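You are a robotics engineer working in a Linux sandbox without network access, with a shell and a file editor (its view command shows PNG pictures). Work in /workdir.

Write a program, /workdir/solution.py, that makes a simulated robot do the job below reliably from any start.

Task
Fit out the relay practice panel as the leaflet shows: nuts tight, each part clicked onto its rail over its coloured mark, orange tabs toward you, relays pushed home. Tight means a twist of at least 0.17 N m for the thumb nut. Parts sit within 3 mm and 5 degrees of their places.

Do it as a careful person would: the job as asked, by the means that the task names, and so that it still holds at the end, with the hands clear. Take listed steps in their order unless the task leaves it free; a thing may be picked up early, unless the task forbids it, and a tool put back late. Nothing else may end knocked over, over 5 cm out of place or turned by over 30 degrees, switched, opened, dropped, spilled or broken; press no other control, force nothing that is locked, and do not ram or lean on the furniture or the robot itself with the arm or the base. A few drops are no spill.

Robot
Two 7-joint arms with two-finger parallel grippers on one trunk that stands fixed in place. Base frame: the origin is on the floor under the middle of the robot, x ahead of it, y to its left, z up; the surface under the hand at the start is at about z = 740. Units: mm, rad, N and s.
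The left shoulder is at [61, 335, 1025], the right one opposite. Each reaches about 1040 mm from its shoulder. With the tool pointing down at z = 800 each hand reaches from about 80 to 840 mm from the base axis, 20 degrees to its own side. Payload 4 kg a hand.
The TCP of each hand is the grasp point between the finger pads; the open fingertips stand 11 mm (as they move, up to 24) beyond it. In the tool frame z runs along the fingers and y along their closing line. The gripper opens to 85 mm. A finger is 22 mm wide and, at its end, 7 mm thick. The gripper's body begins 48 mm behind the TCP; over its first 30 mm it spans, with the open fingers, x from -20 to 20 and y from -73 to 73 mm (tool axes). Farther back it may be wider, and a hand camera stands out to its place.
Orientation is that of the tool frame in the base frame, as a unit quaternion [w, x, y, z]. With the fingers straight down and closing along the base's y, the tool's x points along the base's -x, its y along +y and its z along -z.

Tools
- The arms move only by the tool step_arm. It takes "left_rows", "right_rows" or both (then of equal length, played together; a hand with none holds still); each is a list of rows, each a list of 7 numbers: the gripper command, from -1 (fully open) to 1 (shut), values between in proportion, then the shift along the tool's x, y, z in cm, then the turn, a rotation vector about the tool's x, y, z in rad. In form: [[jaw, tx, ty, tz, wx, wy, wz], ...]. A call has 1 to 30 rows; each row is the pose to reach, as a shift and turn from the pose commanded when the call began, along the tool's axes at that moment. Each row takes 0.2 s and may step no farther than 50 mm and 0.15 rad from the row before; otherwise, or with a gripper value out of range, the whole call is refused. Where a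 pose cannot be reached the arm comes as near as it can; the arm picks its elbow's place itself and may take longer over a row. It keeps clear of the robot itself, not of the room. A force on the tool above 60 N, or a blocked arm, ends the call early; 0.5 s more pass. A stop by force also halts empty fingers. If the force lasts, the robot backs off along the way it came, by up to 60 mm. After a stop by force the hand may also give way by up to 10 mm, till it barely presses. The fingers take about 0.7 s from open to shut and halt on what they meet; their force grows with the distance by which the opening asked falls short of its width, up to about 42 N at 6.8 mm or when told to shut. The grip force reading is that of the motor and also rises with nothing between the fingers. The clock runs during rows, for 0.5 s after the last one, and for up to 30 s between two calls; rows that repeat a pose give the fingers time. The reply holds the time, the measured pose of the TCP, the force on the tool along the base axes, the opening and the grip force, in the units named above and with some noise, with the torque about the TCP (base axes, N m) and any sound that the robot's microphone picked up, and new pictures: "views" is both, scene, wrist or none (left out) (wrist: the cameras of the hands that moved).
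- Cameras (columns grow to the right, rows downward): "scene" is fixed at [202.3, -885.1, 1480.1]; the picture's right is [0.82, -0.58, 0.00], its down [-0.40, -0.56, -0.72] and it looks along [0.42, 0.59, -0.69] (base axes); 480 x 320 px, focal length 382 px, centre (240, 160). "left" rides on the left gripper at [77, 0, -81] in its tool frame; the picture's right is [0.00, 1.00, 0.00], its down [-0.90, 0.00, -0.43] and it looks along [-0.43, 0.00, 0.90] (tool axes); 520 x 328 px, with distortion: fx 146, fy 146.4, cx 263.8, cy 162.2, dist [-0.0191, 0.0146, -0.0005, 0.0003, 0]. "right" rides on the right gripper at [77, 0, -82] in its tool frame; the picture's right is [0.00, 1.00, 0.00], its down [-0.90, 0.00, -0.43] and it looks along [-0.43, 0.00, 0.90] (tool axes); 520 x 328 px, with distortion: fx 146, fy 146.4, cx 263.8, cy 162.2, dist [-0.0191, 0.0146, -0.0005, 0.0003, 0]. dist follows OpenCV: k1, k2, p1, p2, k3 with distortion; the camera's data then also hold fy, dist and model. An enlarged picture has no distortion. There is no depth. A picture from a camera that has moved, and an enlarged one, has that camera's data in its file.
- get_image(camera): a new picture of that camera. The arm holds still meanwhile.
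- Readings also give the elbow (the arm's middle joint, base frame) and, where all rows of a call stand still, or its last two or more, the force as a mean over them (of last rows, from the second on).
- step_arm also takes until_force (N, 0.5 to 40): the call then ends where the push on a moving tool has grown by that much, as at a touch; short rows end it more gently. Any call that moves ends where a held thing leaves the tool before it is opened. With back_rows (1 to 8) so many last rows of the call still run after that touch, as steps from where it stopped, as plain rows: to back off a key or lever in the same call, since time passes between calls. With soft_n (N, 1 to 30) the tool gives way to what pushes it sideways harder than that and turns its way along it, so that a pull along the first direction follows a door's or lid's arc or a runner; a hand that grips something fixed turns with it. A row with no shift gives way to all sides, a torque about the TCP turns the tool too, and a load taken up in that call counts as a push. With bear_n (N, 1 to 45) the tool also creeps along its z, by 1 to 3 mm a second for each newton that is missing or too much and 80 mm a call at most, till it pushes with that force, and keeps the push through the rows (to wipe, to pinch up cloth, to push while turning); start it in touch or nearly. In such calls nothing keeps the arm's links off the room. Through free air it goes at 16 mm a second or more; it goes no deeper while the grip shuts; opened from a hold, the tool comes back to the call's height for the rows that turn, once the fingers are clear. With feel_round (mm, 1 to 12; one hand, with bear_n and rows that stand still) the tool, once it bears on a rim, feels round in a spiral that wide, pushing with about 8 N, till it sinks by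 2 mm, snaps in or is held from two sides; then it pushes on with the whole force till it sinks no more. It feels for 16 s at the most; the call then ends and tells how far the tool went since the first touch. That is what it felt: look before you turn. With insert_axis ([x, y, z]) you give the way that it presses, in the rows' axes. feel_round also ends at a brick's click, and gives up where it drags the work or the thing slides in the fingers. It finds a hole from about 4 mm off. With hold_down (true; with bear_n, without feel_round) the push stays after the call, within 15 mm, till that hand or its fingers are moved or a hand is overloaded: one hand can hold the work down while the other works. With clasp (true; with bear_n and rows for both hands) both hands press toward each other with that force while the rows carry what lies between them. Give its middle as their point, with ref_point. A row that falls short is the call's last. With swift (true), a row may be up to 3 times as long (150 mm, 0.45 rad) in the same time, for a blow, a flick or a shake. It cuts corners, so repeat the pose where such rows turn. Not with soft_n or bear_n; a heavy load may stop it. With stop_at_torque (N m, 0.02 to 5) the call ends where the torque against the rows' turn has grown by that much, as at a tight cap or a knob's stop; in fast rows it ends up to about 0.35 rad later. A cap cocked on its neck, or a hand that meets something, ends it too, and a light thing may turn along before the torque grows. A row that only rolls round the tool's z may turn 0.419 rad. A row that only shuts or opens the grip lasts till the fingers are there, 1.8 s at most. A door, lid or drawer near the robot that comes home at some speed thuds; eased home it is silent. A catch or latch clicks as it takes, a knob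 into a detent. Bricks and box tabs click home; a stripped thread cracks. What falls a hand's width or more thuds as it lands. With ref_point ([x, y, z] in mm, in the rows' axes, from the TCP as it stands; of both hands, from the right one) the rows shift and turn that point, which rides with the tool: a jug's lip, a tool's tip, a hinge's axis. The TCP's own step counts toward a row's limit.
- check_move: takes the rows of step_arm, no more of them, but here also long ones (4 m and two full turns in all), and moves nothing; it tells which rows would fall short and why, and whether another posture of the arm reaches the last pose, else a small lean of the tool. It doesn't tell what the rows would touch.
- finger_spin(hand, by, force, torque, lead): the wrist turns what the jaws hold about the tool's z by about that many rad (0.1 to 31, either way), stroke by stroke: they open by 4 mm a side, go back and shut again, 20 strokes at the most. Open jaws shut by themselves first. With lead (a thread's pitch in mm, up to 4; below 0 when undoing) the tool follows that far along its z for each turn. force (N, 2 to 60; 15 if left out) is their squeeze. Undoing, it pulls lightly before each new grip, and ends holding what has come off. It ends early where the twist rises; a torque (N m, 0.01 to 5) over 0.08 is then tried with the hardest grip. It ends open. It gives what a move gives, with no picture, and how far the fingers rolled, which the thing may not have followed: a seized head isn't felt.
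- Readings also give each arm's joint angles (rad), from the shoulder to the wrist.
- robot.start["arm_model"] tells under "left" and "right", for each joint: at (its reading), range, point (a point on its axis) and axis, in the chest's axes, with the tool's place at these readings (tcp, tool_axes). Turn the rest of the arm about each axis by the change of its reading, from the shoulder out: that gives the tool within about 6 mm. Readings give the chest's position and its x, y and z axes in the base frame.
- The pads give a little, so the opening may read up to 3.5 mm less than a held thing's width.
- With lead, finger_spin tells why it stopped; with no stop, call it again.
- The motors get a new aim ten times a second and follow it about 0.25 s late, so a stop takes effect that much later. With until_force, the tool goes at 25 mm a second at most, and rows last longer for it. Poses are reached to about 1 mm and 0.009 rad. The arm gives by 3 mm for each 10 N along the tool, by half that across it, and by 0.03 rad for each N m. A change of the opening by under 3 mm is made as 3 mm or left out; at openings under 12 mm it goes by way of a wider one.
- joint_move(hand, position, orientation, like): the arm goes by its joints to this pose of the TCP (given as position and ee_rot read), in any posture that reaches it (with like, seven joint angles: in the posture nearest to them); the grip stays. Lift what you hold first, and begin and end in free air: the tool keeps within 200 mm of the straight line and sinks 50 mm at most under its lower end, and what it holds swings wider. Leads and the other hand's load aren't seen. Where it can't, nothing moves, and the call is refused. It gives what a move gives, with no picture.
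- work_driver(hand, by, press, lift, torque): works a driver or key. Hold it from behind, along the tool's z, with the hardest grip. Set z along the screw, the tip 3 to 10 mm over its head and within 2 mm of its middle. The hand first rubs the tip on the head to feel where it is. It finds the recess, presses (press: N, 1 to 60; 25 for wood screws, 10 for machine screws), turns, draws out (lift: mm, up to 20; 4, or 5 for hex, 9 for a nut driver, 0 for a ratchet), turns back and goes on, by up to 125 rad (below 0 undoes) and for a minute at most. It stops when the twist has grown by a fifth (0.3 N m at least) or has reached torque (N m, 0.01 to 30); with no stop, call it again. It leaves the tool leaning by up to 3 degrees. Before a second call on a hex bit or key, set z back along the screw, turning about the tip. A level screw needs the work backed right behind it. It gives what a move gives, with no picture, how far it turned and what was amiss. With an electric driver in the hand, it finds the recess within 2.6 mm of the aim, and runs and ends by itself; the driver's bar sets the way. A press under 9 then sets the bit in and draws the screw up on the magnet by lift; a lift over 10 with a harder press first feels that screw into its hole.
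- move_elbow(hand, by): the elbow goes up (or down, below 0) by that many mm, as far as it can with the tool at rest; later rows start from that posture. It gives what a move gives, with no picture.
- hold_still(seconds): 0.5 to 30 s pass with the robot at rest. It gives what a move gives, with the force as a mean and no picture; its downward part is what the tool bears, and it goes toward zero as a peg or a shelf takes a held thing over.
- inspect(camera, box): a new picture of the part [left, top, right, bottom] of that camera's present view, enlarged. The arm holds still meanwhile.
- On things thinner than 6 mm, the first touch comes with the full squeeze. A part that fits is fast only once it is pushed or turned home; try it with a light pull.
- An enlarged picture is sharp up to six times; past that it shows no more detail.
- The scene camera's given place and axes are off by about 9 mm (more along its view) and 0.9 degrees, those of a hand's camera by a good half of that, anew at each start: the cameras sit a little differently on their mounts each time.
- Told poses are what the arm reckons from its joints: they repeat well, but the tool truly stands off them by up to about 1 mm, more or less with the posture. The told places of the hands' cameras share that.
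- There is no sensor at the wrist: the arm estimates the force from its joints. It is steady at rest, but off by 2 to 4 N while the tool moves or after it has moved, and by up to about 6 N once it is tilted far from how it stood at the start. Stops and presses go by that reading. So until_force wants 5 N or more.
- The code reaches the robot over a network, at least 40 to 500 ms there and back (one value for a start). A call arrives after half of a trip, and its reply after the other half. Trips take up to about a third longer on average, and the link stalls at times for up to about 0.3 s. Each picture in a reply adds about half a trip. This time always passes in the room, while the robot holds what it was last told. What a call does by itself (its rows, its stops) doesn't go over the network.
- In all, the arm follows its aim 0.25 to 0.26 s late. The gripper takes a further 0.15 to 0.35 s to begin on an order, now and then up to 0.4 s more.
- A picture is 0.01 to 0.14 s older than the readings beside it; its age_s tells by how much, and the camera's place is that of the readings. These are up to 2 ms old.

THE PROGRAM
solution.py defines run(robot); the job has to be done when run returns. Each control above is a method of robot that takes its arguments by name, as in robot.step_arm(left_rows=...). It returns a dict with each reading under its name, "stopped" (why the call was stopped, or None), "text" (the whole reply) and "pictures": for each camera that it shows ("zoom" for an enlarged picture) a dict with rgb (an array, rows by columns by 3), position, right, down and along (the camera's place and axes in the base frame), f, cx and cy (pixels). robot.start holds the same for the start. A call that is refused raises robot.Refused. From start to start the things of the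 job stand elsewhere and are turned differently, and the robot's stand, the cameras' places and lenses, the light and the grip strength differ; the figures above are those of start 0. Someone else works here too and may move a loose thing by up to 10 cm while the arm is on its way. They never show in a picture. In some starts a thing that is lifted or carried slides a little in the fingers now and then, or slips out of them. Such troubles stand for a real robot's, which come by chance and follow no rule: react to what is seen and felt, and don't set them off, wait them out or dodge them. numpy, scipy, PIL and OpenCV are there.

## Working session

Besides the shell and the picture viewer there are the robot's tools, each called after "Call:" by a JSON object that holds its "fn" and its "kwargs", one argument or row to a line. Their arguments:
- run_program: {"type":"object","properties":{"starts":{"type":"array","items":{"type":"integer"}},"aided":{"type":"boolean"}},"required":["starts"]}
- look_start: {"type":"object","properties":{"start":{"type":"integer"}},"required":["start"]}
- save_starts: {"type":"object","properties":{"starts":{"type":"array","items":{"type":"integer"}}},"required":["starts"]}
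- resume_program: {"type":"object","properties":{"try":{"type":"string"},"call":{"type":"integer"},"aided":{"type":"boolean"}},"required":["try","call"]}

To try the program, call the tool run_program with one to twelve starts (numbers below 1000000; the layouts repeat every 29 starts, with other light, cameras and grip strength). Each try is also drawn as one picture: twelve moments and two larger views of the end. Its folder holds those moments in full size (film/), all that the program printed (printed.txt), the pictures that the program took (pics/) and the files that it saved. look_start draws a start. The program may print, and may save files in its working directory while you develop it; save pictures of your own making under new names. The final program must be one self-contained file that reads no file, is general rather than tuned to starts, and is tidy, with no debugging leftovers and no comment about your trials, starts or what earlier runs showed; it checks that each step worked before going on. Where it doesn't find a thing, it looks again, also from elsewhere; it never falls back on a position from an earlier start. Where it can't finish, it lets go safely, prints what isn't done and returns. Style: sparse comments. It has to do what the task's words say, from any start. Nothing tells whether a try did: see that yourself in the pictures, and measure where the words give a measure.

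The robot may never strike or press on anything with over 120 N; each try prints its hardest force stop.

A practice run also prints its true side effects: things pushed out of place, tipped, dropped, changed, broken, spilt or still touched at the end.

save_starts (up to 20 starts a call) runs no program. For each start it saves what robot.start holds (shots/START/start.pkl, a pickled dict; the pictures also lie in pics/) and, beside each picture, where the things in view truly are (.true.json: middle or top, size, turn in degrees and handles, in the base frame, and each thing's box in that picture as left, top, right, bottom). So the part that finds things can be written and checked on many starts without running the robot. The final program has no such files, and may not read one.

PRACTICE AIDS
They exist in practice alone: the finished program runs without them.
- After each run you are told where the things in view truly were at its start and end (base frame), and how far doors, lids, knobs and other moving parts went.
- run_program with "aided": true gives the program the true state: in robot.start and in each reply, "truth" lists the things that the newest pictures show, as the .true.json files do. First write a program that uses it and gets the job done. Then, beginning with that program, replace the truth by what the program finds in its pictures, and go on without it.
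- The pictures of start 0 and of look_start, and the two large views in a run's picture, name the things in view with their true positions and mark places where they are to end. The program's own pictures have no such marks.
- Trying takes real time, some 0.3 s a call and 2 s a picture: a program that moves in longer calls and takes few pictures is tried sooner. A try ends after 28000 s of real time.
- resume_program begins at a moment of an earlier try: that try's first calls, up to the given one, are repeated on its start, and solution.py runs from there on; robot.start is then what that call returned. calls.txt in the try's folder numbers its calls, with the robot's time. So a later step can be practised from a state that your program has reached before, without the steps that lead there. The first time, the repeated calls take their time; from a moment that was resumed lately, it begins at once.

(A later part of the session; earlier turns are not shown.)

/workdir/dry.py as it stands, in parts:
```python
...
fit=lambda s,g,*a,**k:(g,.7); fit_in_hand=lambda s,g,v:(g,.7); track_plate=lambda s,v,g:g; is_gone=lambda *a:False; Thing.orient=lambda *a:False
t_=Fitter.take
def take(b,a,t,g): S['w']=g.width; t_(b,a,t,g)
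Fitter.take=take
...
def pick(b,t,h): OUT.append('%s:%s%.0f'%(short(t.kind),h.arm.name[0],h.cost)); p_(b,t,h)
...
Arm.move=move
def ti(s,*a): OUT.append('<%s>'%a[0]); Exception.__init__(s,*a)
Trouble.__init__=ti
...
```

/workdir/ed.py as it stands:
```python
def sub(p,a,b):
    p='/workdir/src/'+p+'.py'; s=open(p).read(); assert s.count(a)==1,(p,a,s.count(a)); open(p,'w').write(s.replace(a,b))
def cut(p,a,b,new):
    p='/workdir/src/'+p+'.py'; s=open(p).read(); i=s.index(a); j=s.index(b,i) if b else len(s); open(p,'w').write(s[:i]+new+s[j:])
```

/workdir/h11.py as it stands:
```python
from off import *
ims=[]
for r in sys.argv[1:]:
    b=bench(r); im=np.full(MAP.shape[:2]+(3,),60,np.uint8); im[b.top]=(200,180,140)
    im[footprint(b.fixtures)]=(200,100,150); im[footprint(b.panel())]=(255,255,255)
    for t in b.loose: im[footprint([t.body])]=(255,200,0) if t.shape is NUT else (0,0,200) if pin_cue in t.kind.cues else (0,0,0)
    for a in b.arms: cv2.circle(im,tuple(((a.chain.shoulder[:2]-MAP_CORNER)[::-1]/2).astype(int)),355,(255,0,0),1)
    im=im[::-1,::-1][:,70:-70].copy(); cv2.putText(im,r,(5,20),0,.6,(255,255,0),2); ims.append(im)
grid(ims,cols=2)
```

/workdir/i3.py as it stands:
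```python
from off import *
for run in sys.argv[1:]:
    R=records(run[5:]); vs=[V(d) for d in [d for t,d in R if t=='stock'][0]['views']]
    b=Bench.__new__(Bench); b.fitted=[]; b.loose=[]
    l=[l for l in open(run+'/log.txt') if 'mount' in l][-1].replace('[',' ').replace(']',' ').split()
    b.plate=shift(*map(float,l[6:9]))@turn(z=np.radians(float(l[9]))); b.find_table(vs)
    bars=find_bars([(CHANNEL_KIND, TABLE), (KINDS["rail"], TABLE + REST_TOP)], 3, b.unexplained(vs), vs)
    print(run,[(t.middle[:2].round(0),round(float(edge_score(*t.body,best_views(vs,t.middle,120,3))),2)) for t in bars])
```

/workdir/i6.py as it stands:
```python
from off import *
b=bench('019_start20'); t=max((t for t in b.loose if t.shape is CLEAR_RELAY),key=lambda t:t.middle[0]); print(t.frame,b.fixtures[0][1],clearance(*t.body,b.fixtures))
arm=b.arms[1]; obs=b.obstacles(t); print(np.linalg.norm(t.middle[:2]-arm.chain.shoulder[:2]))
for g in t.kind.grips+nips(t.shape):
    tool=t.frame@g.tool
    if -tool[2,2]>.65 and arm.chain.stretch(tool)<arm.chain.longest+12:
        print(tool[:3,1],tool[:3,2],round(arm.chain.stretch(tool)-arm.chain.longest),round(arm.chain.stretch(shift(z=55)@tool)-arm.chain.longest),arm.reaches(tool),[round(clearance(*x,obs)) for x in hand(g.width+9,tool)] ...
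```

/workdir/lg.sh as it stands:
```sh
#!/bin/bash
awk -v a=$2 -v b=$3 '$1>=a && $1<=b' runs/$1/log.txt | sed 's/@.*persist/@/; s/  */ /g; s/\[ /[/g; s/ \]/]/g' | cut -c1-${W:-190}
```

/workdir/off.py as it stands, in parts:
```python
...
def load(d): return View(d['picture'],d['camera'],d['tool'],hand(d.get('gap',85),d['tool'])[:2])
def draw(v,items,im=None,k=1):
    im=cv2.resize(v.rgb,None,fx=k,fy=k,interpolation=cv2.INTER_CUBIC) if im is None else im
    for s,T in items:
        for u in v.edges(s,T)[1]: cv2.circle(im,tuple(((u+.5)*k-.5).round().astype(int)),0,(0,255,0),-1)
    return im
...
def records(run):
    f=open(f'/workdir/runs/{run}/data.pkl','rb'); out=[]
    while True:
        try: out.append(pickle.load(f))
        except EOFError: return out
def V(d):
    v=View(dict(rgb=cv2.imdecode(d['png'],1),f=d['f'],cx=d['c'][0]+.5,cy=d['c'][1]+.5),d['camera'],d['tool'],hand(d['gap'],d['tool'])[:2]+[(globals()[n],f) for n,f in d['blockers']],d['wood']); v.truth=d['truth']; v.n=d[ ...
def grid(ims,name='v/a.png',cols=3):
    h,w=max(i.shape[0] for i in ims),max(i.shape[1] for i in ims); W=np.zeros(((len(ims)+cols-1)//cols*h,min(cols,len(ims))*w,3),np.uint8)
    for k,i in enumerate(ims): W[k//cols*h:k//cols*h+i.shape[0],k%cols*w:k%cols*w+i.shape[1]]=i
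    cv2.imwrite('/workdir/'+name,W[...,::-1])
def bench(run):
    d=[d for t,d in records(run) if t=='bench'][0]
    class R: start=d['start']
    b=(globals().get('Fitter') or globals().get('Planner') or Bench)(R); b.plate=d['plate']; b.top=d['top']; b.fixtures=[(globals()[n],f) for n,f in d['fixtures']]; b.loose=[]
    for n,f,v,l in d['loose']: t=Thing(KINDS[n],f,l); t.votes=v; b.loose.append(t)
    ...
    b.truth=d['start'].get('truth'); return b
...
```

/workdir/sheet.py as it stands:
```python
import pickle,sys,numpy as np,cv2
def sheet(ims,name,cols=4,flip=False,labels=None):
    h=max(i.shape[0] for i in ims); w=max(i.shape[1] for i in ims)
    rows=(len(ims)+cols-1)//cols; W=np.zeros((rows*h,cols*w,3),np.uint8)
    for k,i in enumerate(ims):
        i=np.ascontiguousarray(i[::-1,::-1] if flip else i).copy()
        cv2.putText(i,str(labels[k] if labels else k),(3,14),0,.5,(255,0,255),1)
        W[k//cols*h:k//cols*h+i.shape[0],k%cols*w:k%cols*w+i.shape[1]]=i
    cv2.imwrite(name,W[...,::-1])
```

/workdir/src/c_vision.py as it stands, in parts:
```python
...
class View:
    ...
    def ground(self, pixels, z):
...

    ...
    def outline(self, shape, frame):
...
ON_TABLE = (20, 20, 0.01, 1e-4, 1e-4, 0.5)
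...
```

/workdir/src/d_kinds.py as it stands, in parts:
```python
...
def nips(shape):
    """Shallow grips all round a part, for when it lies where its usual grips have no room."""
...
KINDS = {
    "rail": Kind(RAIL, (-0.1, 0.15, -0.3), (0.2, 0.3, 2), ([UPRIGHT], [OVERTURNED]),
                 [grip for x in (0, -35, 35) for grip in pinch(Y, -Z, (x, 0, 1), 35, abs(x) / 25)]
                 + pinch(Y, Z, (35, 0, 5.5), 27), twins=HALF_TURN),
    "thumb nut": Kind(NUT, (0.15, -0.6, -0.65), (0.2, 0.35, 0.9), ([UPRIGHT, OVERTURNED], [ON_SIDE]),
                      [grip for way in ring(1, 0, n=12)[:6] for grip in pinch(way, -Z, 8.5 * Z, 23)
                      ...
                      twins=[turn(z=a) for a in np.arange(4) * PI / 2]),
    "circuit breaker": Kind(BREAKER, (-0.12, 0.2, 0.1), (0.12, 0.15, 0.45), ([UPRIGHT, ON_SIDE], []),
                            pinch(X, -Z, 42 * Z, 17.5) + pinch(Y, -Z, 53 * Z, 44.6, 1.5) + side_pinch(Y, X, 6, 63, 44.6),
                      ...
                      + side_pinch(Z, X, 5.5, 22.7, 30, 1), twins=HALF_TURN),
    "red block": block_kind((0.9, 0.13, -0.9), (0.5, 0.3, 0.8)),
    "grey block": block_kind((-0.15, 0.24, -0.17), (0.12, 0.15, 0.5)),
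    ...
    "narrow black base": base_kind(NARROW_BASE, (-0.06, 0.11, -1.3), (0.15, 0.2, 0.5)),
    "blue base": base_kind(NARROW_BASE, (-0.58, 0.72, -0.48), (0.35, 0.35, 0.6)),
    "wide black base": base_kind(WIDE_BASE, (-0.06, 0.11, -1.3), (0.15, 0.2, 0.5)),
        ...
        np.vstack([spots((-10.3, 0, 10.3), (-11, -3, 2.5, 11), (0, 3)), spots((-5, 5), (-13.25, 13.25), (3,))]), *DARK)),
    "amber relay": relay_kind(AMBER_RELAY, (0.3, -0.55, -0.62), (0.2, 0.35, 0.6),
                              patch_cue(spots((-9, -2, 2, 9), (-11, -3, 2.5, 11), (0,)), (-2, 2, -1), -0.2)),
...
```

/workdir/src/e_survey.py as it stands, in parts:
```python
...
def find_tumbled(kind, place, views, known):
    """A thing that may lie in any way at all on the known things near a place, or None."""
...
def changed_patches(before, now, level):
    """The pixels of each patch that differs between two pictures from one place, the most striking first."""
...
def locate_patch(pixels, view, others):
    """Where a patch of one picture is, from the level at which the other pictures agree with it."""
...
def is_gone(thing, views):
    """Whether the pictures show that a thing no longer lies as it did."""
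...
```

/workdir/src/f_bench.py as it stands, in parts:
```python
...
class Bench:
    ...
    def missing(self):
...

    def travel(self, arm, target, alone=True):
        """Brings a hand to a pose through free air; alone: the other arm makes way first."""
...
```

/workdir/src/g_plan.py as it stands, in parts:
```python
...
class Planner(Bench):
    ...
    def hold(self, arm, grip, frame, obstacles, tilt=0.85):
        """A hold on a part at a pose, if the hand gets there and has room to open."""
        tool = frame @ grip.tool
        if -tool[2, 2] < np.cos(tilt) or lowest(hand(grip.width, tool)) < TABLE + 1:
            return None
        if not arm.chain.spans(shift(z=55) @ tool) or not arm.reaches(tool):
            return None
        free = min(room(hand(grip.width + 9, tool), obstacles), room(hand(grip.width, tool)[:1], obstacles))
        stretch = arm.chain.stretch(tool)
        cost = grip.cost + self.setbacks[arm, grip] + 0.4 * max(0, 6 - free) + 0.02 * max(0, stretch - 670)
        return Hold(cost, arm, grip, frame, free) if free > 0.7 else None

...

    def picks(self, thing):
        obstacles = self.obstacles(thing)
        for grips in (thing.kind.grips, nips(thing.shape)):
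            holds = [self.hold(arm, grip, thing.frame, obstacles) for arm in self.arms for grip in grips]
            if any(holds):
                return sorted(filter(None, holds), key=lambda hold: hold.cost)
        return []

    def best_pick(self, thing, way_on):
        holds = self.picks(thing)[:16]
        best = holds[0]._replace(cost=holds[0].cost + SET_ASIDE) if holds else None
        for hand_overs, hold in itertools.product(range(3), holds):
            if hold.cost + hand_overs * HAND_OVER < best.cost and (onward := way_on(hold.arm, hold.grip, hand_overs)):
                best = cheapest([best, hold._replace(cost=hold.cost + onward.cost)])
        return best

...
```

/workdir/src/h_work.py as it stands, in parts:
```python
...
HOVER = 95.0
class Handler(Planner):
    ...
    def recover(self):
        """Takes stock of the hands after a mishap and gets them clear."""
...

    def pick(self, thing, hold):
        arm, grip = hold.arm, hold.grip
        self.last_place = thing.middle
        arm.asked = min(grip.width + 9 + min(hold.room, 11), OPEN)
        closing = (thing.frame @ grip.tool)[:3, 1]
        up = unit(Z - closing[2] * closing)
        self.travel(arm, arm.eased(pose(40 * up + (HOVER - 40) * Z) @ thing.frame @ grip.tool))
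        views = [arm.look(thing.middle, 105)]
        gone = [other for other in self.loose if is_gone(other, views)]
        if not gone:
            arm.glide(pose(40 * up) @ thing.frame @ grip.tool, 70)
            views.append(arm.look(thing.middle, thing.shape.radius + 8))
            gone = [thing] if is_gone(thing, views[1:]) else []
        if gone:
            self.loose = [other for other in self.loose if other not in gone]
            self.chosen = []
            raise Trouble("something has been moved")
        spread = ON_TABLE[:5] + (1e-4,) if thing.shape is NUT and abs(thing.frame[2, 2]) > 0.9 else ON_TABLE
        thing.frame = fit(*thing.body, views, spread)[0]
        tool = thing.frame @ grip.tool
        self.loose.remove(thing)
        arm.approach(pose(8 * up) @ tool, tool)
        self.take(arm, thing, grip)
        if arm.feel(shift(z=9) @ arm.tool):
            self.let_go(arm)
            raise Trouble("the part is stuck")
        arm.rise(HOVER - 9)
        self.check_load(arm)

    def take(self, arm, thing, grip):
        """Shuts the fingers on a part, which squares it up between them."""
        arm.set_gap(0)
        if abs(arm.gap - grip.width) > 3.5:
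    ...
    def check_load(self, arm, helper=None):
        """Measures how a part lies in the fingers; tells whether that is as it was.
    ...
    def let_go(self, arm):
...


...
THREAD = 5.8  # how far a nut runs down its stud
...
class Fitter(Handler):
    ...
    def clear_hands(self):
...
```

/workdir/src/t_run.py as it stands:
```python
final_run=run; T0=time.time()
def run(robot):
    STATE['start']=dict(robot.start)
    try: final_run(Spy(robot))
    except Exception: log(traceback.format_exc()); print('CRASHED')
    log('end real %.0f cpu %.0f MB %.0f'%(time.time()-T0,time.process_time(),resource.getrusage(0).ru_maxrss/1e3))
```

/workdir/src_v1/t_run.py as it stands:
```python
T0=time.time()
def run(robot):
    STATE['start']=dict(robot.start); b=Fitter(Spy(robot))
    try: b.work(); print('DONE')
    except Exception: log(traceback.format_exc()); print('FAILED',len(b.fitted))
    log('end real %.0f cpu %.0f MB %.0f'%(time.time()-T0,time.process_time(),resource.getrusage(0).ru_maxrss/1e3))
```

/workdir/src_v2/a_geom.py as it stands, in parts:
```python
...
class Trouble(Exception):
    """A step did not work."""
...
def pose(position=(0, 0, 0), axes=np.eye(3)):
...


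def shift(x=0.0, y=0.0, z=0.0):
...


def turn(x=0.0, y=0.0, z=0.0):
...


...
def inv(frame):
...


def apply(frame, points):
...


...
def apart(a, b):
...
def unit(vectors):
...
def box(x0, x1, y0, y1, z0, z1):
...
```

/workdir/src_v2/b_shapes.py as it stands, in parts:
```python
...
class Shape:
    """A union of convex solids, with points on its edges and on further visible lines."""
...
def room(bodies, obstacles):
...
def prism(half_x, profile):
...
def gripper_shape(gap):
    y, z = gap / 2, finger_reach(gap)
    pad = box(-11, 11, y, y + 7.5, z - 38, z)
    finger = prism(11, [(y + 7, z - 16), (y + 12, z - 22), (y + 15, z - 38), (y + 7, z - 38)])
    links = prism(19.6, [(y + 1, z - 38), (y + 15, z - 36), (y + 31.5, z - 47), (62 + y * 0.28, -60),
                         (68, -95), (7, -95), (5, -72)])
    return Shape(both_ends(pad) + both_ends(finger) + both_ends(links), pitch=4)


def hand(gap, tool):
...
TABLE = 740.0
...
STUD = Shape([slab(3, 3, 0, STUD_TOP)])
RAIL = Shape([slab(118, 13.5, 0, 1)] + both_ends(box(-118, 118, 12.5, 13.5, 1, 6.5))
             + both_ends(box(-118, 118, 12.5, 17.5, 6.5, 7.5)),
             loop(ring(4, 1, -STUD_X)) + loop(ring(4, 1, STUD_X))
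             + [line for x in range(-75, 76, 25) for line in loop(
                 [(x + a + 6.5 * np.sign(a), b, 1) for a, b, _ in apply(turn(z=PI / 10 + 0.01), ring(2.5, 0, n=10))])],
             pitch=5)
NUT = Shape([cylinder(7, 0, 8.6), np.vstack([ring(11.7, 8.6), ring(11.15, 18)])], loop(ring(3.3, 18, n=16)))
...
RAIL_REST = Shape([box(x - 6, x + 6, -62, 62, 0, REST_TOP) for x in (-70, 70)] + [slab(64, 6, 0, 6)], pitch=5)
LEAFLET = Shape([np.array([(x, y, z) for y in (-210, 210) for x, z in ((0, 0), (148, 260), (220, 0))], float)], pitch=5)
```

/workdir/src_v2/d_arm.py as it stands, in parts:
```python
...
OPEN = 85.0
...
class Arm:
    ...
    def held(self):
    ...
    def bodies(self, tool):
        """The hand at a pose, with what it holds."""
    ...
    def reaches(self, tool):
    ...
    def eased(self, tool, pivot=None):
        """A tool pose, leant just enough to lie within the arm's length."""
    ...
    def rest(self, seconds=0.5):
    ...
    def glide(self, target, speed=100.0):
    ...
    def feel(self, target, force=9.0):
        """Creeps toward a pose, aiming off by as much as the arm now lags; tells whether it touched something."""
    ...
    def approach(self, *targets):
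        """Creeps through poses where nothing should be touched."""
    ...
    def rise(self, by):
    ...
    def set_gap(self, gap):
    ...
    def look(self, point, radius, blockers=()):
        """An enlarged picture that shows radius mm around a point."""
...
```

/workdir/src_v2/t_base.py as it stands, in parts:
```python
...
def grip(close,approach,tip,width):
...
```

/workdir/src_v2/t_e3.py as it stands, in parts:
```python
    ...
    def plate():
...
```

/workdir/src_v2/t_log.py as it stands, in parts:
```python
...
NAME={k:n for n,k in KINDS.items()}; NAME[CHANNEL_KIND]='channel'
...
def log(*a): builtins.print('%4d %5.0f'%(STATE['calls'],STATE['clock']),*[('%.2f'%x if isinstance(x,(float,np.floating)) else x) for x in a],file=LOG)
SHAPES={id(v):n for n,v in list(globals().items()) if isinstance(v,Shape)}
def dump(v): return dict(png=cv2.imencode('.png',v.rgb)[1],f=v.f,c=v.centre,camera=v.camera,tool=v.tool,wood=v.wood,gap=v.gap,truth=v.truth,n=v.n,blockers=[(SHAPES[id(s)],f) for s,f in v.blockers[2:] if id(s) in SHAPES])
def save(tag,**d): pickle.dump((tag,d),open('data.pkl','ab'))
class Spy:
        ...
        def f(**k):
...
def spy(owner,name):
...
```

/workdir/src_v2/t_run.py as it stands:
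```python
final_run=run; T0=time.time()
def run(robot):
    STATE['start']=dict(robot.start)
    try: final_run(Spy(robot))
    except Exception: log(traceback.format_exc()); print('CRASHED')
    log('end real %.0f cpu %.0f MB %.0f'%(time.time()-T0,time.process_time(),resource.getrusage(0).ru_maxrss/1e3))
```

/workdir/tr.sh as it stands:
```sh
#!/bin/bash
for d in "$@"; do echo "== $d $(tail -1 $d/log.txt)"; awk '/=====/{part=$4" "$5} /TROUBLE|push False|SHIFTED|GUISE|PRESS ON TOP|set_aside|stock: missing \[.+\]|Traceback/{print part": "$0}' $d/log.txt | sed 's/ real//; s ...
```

View /workdir/v/a.png

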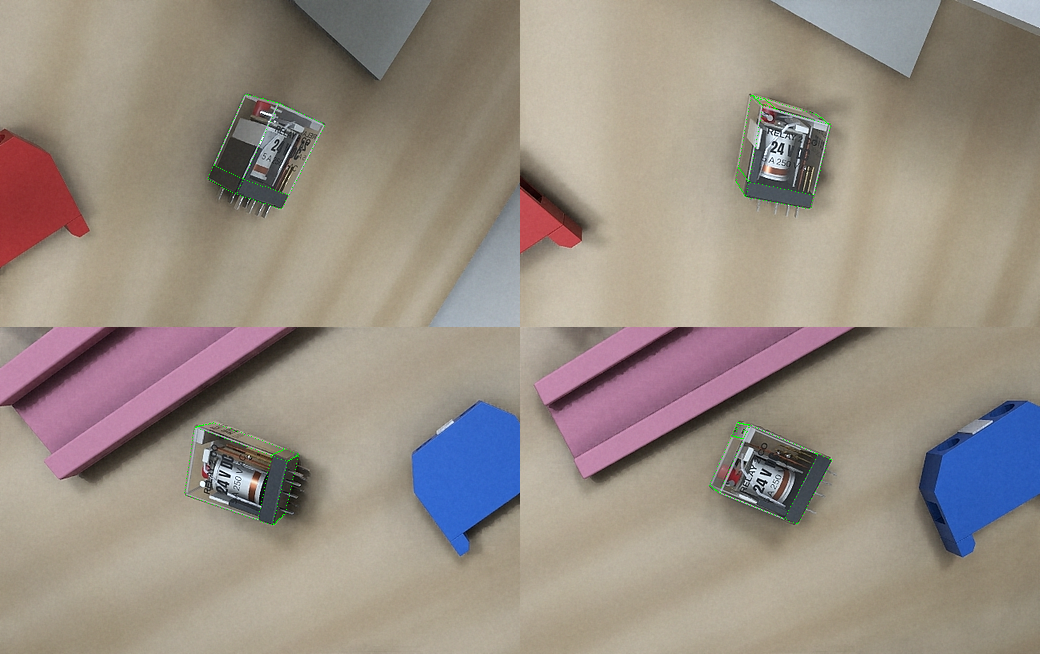

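```bash
cd /workdir && cat > i7.py <<'E'
from off import *
ims=[]
for run in ('019_start20','022_start14','022_start18'):
    b=bench(run); vs=[V(d) for d in [d for t,d in records(run) if t=='stock'][0]['views']]
    for v in (vs[17],vs[20],vs[2]): ims.append(draw(v,[b.fixtures[0]]))
grid(ims)
E
OMP_NUM_THREADS=1 python3 i7.py
```

```text
(no output)
```

View /workdir/v/a.png

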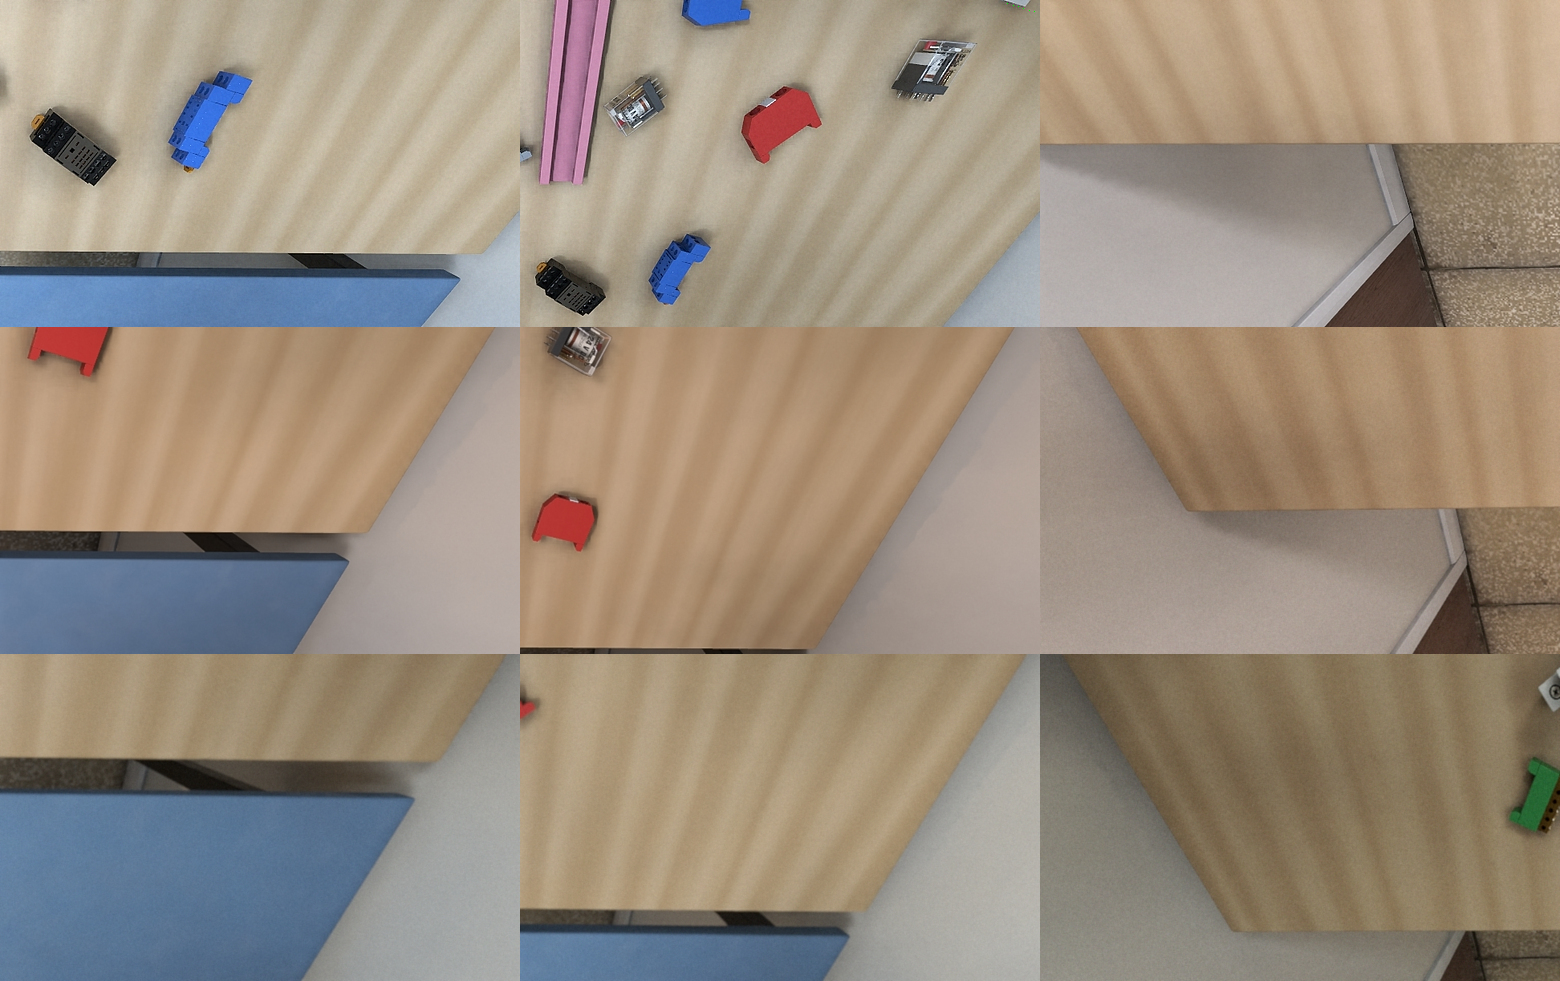

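```bash
cd /workdir && cat > i7.py <<'E'
from off import *
ims=[]
run='019_start20'; b=bench(run); L=b.fixtures[0][1]
d=[d for t,d in records(run) if t=='identify' and d['name']=='clear relay'][0]; vs=[V(x) for x in d['views']]
for v,p in zip(vs,((381,79),(390,77))): print(apply(inv(L),v.ground(p,TABLE)))
print(apply(inv(L),vs[0].ground((293,0),TABLE)),apply(inv(L),vs[1].ground((247,0),TABLE)))
ims=[draw(v,[b.fixtures[0]]) for v in vs]
vs=[V(d) for d in [d for t,d in records(run) if t=='stock'][0]['views']]
ims+=[draw(v,[b.fixtures[0]]) for v in (vs[23],)]+[cv2.imread('shots/20/pics/000_scene.png')[...,::-1]]
grid(ims,cols=2)
E
OMP_NUM_THREADS=1 python3 i7.py
```

```text
[ 191.26 -208.18   -0.  ]
[ 189.44 -209.45   -0.  ]
[ 127.13 -208.55   -0.  ] [ 124.16 -210.2    -0.  ]
```

View /workdir/v/a.png

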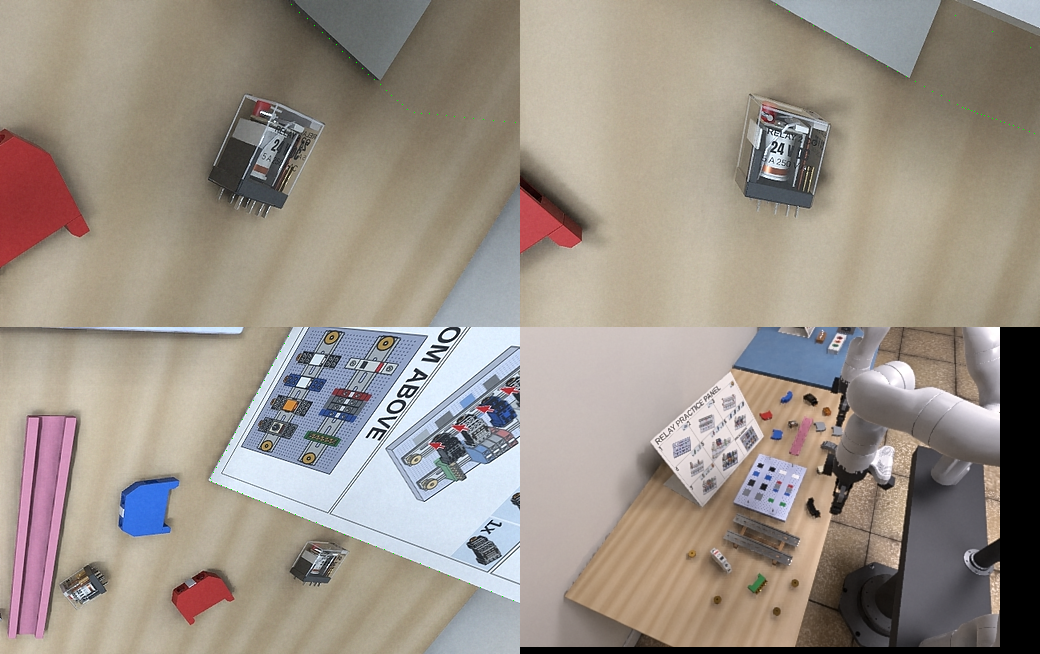

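```bash
cd /workdir && python3 - <<'E'
from ed import *
cut('b_shapes','LEAFLET = Shape(',None,'''LEAFLET = Shape([prism(210, [(0, 0), (148, 260), (160, 254), (15, 0)])[:, (1, 0, 2)], box(0, 190, -210, 210, 0, 3)], pitch=5)
''')
sub('h_work','''        self.travel(arm, arm.eased(pose(40 * up + (HOVER - 40) * Z) @ thing.frame @ grip.tool))
''','''        hovers = (arm.eased(pose(40 * up + (0, aside, HOVER - 40)) @ thing.frame @ grip.tool) for aside in (0, -50, 50))
        hover = max(hovers, key=lambda tool: min(8, room(arm.bodies(tool), self.fixtures)))
        self.travel(arm, hover)
''')
sub('h_work','''        arm.rise(HOVER - 9)
''','''        arm.glide(hover, 90)
''')
sub('g_plan','''        free = min(room(hand(grip.width + 9, tool), obstacles), room(hand(grip.width, tool)[:1], obstacles))
''','''        free = room(hand(grip.width + 9, tool) + hand(grip.width, tool)[:1], obstacles)
        free = min(free, room(hand(grip.width + 20, shift(z=40) @ tool), self.fixtures[:1]))
''')
E
export OMP_NUM_THREADS=1; python3 i6.py | tail -22 | head -4; python3 i3.py runs/021_start{1,2,12,13,14} & python3 dry.py runs/019_start20; wait
```

```text
[0.07 1.   0.  ] [ 0.48 -0.03 -0.88] -16 -12 True [-5, 14, 10] 4
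[0.07 1.   0.  ] [ 0.68 -0.05 -0.73] -84 -84 True [-6, 16, 13] 4
[-0.07 -1.   -0.  ] [ 0.48 -0.03 -0.88] -16 -13 True [-6, 14, 8] 4
[-0.07 -1.   -0.  ] [ 0.68 -0.05 -0.73] -84 -84 True [-6, 16, 16] 4
runs/021_start1 [(array([ 587., -337.]), 0.84), (array([611., 222.]), 0.63), (array([603., 152.]), 0.62)]
runs/021_start2 [(array([ 537., -191.]), 0.87), (array([525., 359.]), 0.74), (array([525., 289.]), 0.73)]
runs/021_start12 [(array([ 487., -240.]), 0.61), (array([521., 323.]), 0.75), (array([533., 254.]), 0.76)]
runs/021_start13 [(array([ 587., -257.]), 0.86), (array([578., 244.]), 0.66), (array([582., 314.]), 0.66)]
runs/021_start14 [(array([ 487., -289.]), 0.62), (array([469., 212.]), 0.68), (array([469., 282.]), 0.63)]
start20 92s 3102 rows ra:l1 ra:r4 [slide 9/9 room 20] thnu:l12 ASIDE thnu:r2 thnu:l12 ASIDE thnu:r2 thnu:l2 thnu:l9 cibr:l5 eaba:l3 rebl:r6 grbl:r4 grbl:r5 blbl:r5 <the right arm does not reach> blbl:r6 nablba:l4 blba:r9 wiblba:r6 grba:r3 clre:r7 <the clear relay cannot be taken hold of> FAILED
```

```bash
cd /workdir && python3 - <<'E'
from ed import *
sub('b_shapes','(68, -95), (7, -95), (5, -72)])','(68, -72 - gap / 4), (7, -95), (5, -72)])')
cut('g_plan','    def picks(self, thing):','    def best_pick(','''    def picks(self, thing):
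        """The holds on a part where it lies. As a last resort the fingers come askew and turn it as they shut."""
        obstacles = self.obstacles(thing)
        for grips, twists in ((thing.kind.grips, [0]), (nips(thing.shape), [0]), (nips(thing.shape), [-0.35, 0.35])):
            frames = [pose(thing.middle) @ turn(z=twist) @ pose(-thing.middle) @ thing.frame for twist in twists]
            holds = [self.hold(*choice, obstacles) for choice in itertools.product(self.arms, grips, frames)]
            if any(holds):
                return sorted(filter(None, holds), key=lambda hold: hold.cost)
        return []

''')
cut('h_work','    def pick(self, thing, hold):','    def take(','''    def pick(self, thing, hold):
        arm, grip = hold.arm, hold.grip
        self.last_place = thing.middle
        arm.asked = min(grip.width + 9 + min(hold.room, 11), OPEN)
        tool = hold.frame @ grip.tool
        up = unit(Z - tool[2, 1] * tool[:3, 1])
        hover = max((arm.eased(pose(40 * up + (0, aside, HOVER - 40)) @ tool) for aside in (0, -50, 50)),
                    key=lambda above: min(8, room(arm.bodies(above), self.fixtures)))
        self.travel(arm, hover)
        views = [arm.look(thing.middle, 105)]
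        gone = [other for other in self.loose if is_gone(other, views)]
        if not gone:
            arm.glide(pose(40 * up) @ tool, 70)
            views.append(arm.look(thing.middle, thing.shape.radius + 8))
            gone = [thing] if is_gone(thing, views[1:]) else []
        if gone:
            self.loose = [other for other in self.loose if other not in gone]
            self.chosen = []
            raise Trouble("something has been moved")
        spread = ON_TABLE[:5] + (1e-4,) if thing.shape is NUT and abs(thing.frame[2, 2]) > 0.9 else ON_TABLE
        thing.frame = fit(*thing.body, views, spread)[0] @ inv(thing.frame) @ hold.frame
        tool = thing.frame @ grip.tool
        self.loose.remove(thing)
        arm.approach(pose(8 * up) @ tool, tool)
        self.take(arm, thing, grip)
        if arm.feel(shift(z=9) @ arm.tool):
            self.let_go(arm)
            raise Trouble("the part is stuck")
        arm.glide(hover, 90)
        self.check_load(arm)

''')
E
sed -i "s/def ti(s,\*a): OUT.append('<%s>'%a\[0\])/def ti(s,*a): OUT.append('<%s %s>'%(a[0],[x.name for x in traceback.extract_stack()[-4:-1]]))/" dry.py
export OMP_NUM_THREADS=1; python3 dry.py runs/019_start15 & python3 dry.py runs/019_start20; wait
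```

```text
start15 9s 108 rows ra:l1 <the rail cannot be taken hold of ['persist', 'advance', 'fetch']> <the rail cannot be taken hold of ['<module>', 'fit_part', 'persist']> FAILED
start20 105s 3897 rows ra:l1 ra:r4 [slide 9/9 room 20] thnu:l12 ASIDE thnu:r2 thnu:l12 ASIDE thnu:r2 thnu:l2 thnu:l9 cibr:l5 eaba:l3 rebl:r6 grbl:r4 grbl:r5 blbl:r5 <the right arm does not reach ['pick', 'pick', 'travel']> blbl:r6 nablba:l4 blba:r9 wiblba:r6 grba:r3 clre:r7 clre:r15 amre:r4 ti:r5 [slide 42/42 room 6]
```

```bash
cd /workdir && grep -E "rail|channel|stock|TROUBLE" runs/019_start15/log.txt | cut -c1-120 | head -12; OMP_NUM_THREADS=1 python3 h11.py 019_start15 019_start20
```

```text
  77    85 identify [ 590. -238.] 1 -> channel 0.49 [ 595.6 -239.6  745.5] [0.] 0.3s
  77    85 identify [ 590. -238.] 1 -> rail 0.19 [ 592.6 -229.4  759.8] [0.] 0.8s
  77    85 identify [1032.  -82.] 1 -> rail 0.19 [998.  -67.1 759.7] [0.] 0.2s
  77    85 identify [582. 286.] 1 -> rail 0.71 [586.5 315.3 759.8] [0.] 0.4s
 186   350 stock: missing ['narrow black base', 'grey base']
```

View /workdir/v/a.png

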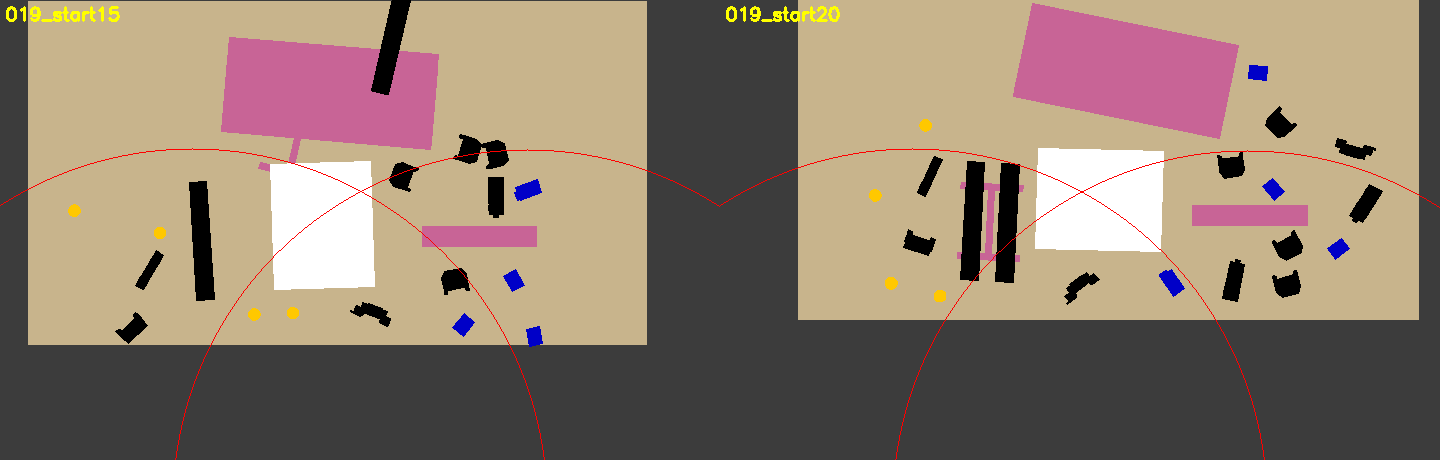

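```bash
cd /workdir && python3 - <<'E'
from ed import *
sub('h_work','key=lambda above: min(8, room(arm.bodies(above), self.fixtures)))','key=lambda above: (arm.reaches(above), min(8, room(arm.bodies(above), self.fixtures))))')
E
cat >> src/t_log.py <<'E'
@spy(globals(),'find_tumbled')
def _(f,kind,place,views,known,*a):
    t=time.process_time(); th=f(kind,place,views,known,*a)
    log('tumbled',NAME[kind],np.array(place),'->',*([th.likeness,th.middle,th.frame[2,:3],th.votes] if th else [None]),'%.1fs'%(time.process_time()-t))
    save('tumbled',place=place,views=[dump(v) for v in views],name=NAME[kind],frame=th and th.frame,known=[(SHAPES[id(s)],x) for s,x in known])
    return th
@spy(globals(),'changed_patches')
def _(f,a,b,z):
    r=f(a,b,z); log('changes',[len(p) for p in r]); save('changes',views=[dump(a),dump(b)],level=z); return r
E
cat > src/t_drop.py <<'E'


DROP=dict(n=0,searches=0); rng=np.random.default_rng(int(time.time()*1000)%100000)
@spy(Fitter,'tighten')
def _(f,b,nut,r): nut.frame=nut.frame@shift(z=THREAD); return True
class GiveUp(Exception): pass
@spy(Fitter,'search')
def _(f,b,p):
    DROP['searches']+=1
    if DROP['searches']>4: raise GiveUp()
    f(b,p)
    if b.missing(): DROP['searches']+=2
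@spy(Fitter,'seat')
def _(f,b,a,s):
    if DROP['n']:
        DROP['n']-=1
        b.travel(a,a.eased(shift(*rng.uniform(-45,45,2),HOVER)@b.plate@s@a.grip.tool))
        b.last_place=a.held[:3,3]; log('DROP',NAME[a.load.kind],b.last_place)
        a.set_gap(a.gap+20); a.load=None; a.rest(1); return False
    return f(b,a,s)
@spy(Fitter,'fit_part')
def _(f,b,st):
    DROP.update(n=int(rng.random()<(.5 if st.kind.shape in(RAIL,NUT) else .8)),searches=0)
    try: return f(b,st)
    except (GiveUp,Trouble) as e:
        log('GIVE UP',st.name,e); b.recover(); b.clear_hands()
        if st.kind.shape is RAIL: raise Trouble('rail')
        if not b.missing()[st.kind]: b.loose.remove(min((t for t in b.loose if t.kind is st.kind),key=lambda t:apart(t.frame,b.plate)[0]))
        DROP.setdefault('lost',collections.Counter()).update(b.missing())
@spy(Fitter,'missing')
def _(f,b): return f(b)-DROP.get('lost',collections.Counter())
E
./mk.sh src/t_log.py src/t_drop.py src/t_run.py; cat > i8.py <<'E'
from off import *
for t,d in records('022_start13'):
    if t=='identify' and d['name'] in('amber relay','blue base','red block','thumb nut','circuit breaker'):
        vs=[V(x) for x in d['views']]; k=KINDS[d['name']]; m=apply(d['frame'],k.shape.middle); t0=time.time()
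        th=find_tumbled(k,m+(5,5,6),vs,[(STUD,shift())]); print(d['name'],th and (th.likeness,th.middle-m,th.frame[2,:3]),time.time()-t0, locate_patch(np.argwhere(vs[0].outline(k.shape,d['frame']))[:,::-1],vs[0],vs[1:])-m,len(changed_patches(vs[0],vs[0],TABLE)))
E
OMP_NUM_THREADS=1 python3 i8.py
```

```text
circuit breaker (np.float64(0.5893668402218315), array([ 0.03,  0.05, -0.3 ]), array([0., 0., 1.])) 10.769886255264282 [-9.75 -1.9  30.75] 0
thumb nut (np.float64(0.48556943787839274), array([0.05, 0.  , 0.68]), array([-0.05,  0.01,  1.  ])) 4.2684972286224365 [-0.11 -0.72  6.  ] 0
thumb nut (np.float64(0.5365676092545623), array([-0.07, -0.08,  0.97]), array([0.03, 0.01, 1.  ])) 4.240569114685059 [-1.64  0.93  9.  ] 0
thumb nut (np.float64(0.5550351882931753), array([-0.01, -0.12,  0.55]), array([-0.  ,  0.02,  1.  ])) 4.268315553665161 [-0.84  0.35  6.  ] 0
thumb nut (np.float64(0.5554881189113732), array([ 0.15,  0.01, -0.18]), array([-0.01,  0.01,  1.  ])) 4.236191749572754 [-0.18 -1.71  9.  ] 0
amber relay (np.float64(0.4845411415387273), array([-0.03, -0.2 ,  1.09]), array([ 1.  ,  0.04, -0.01])) 7.60152006149292 [-2.74 -1.64 10.45] 0
blue base (np.float64(0.5090210061816158), array([-0.04,  0.11,  0.34]), array([-0.01, -0.  ,  1.  ])) 16.69748330116272 [-2.04 -1.78 12.6 ] 0
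red block (np.float64(0.6068497342397005), array([ 0.02,  0.02, -0.01]), array([ 1.  , -0.01, -0.  ])) 12.62006139755249 [-3.06 -1.23  3.  ] 0
```

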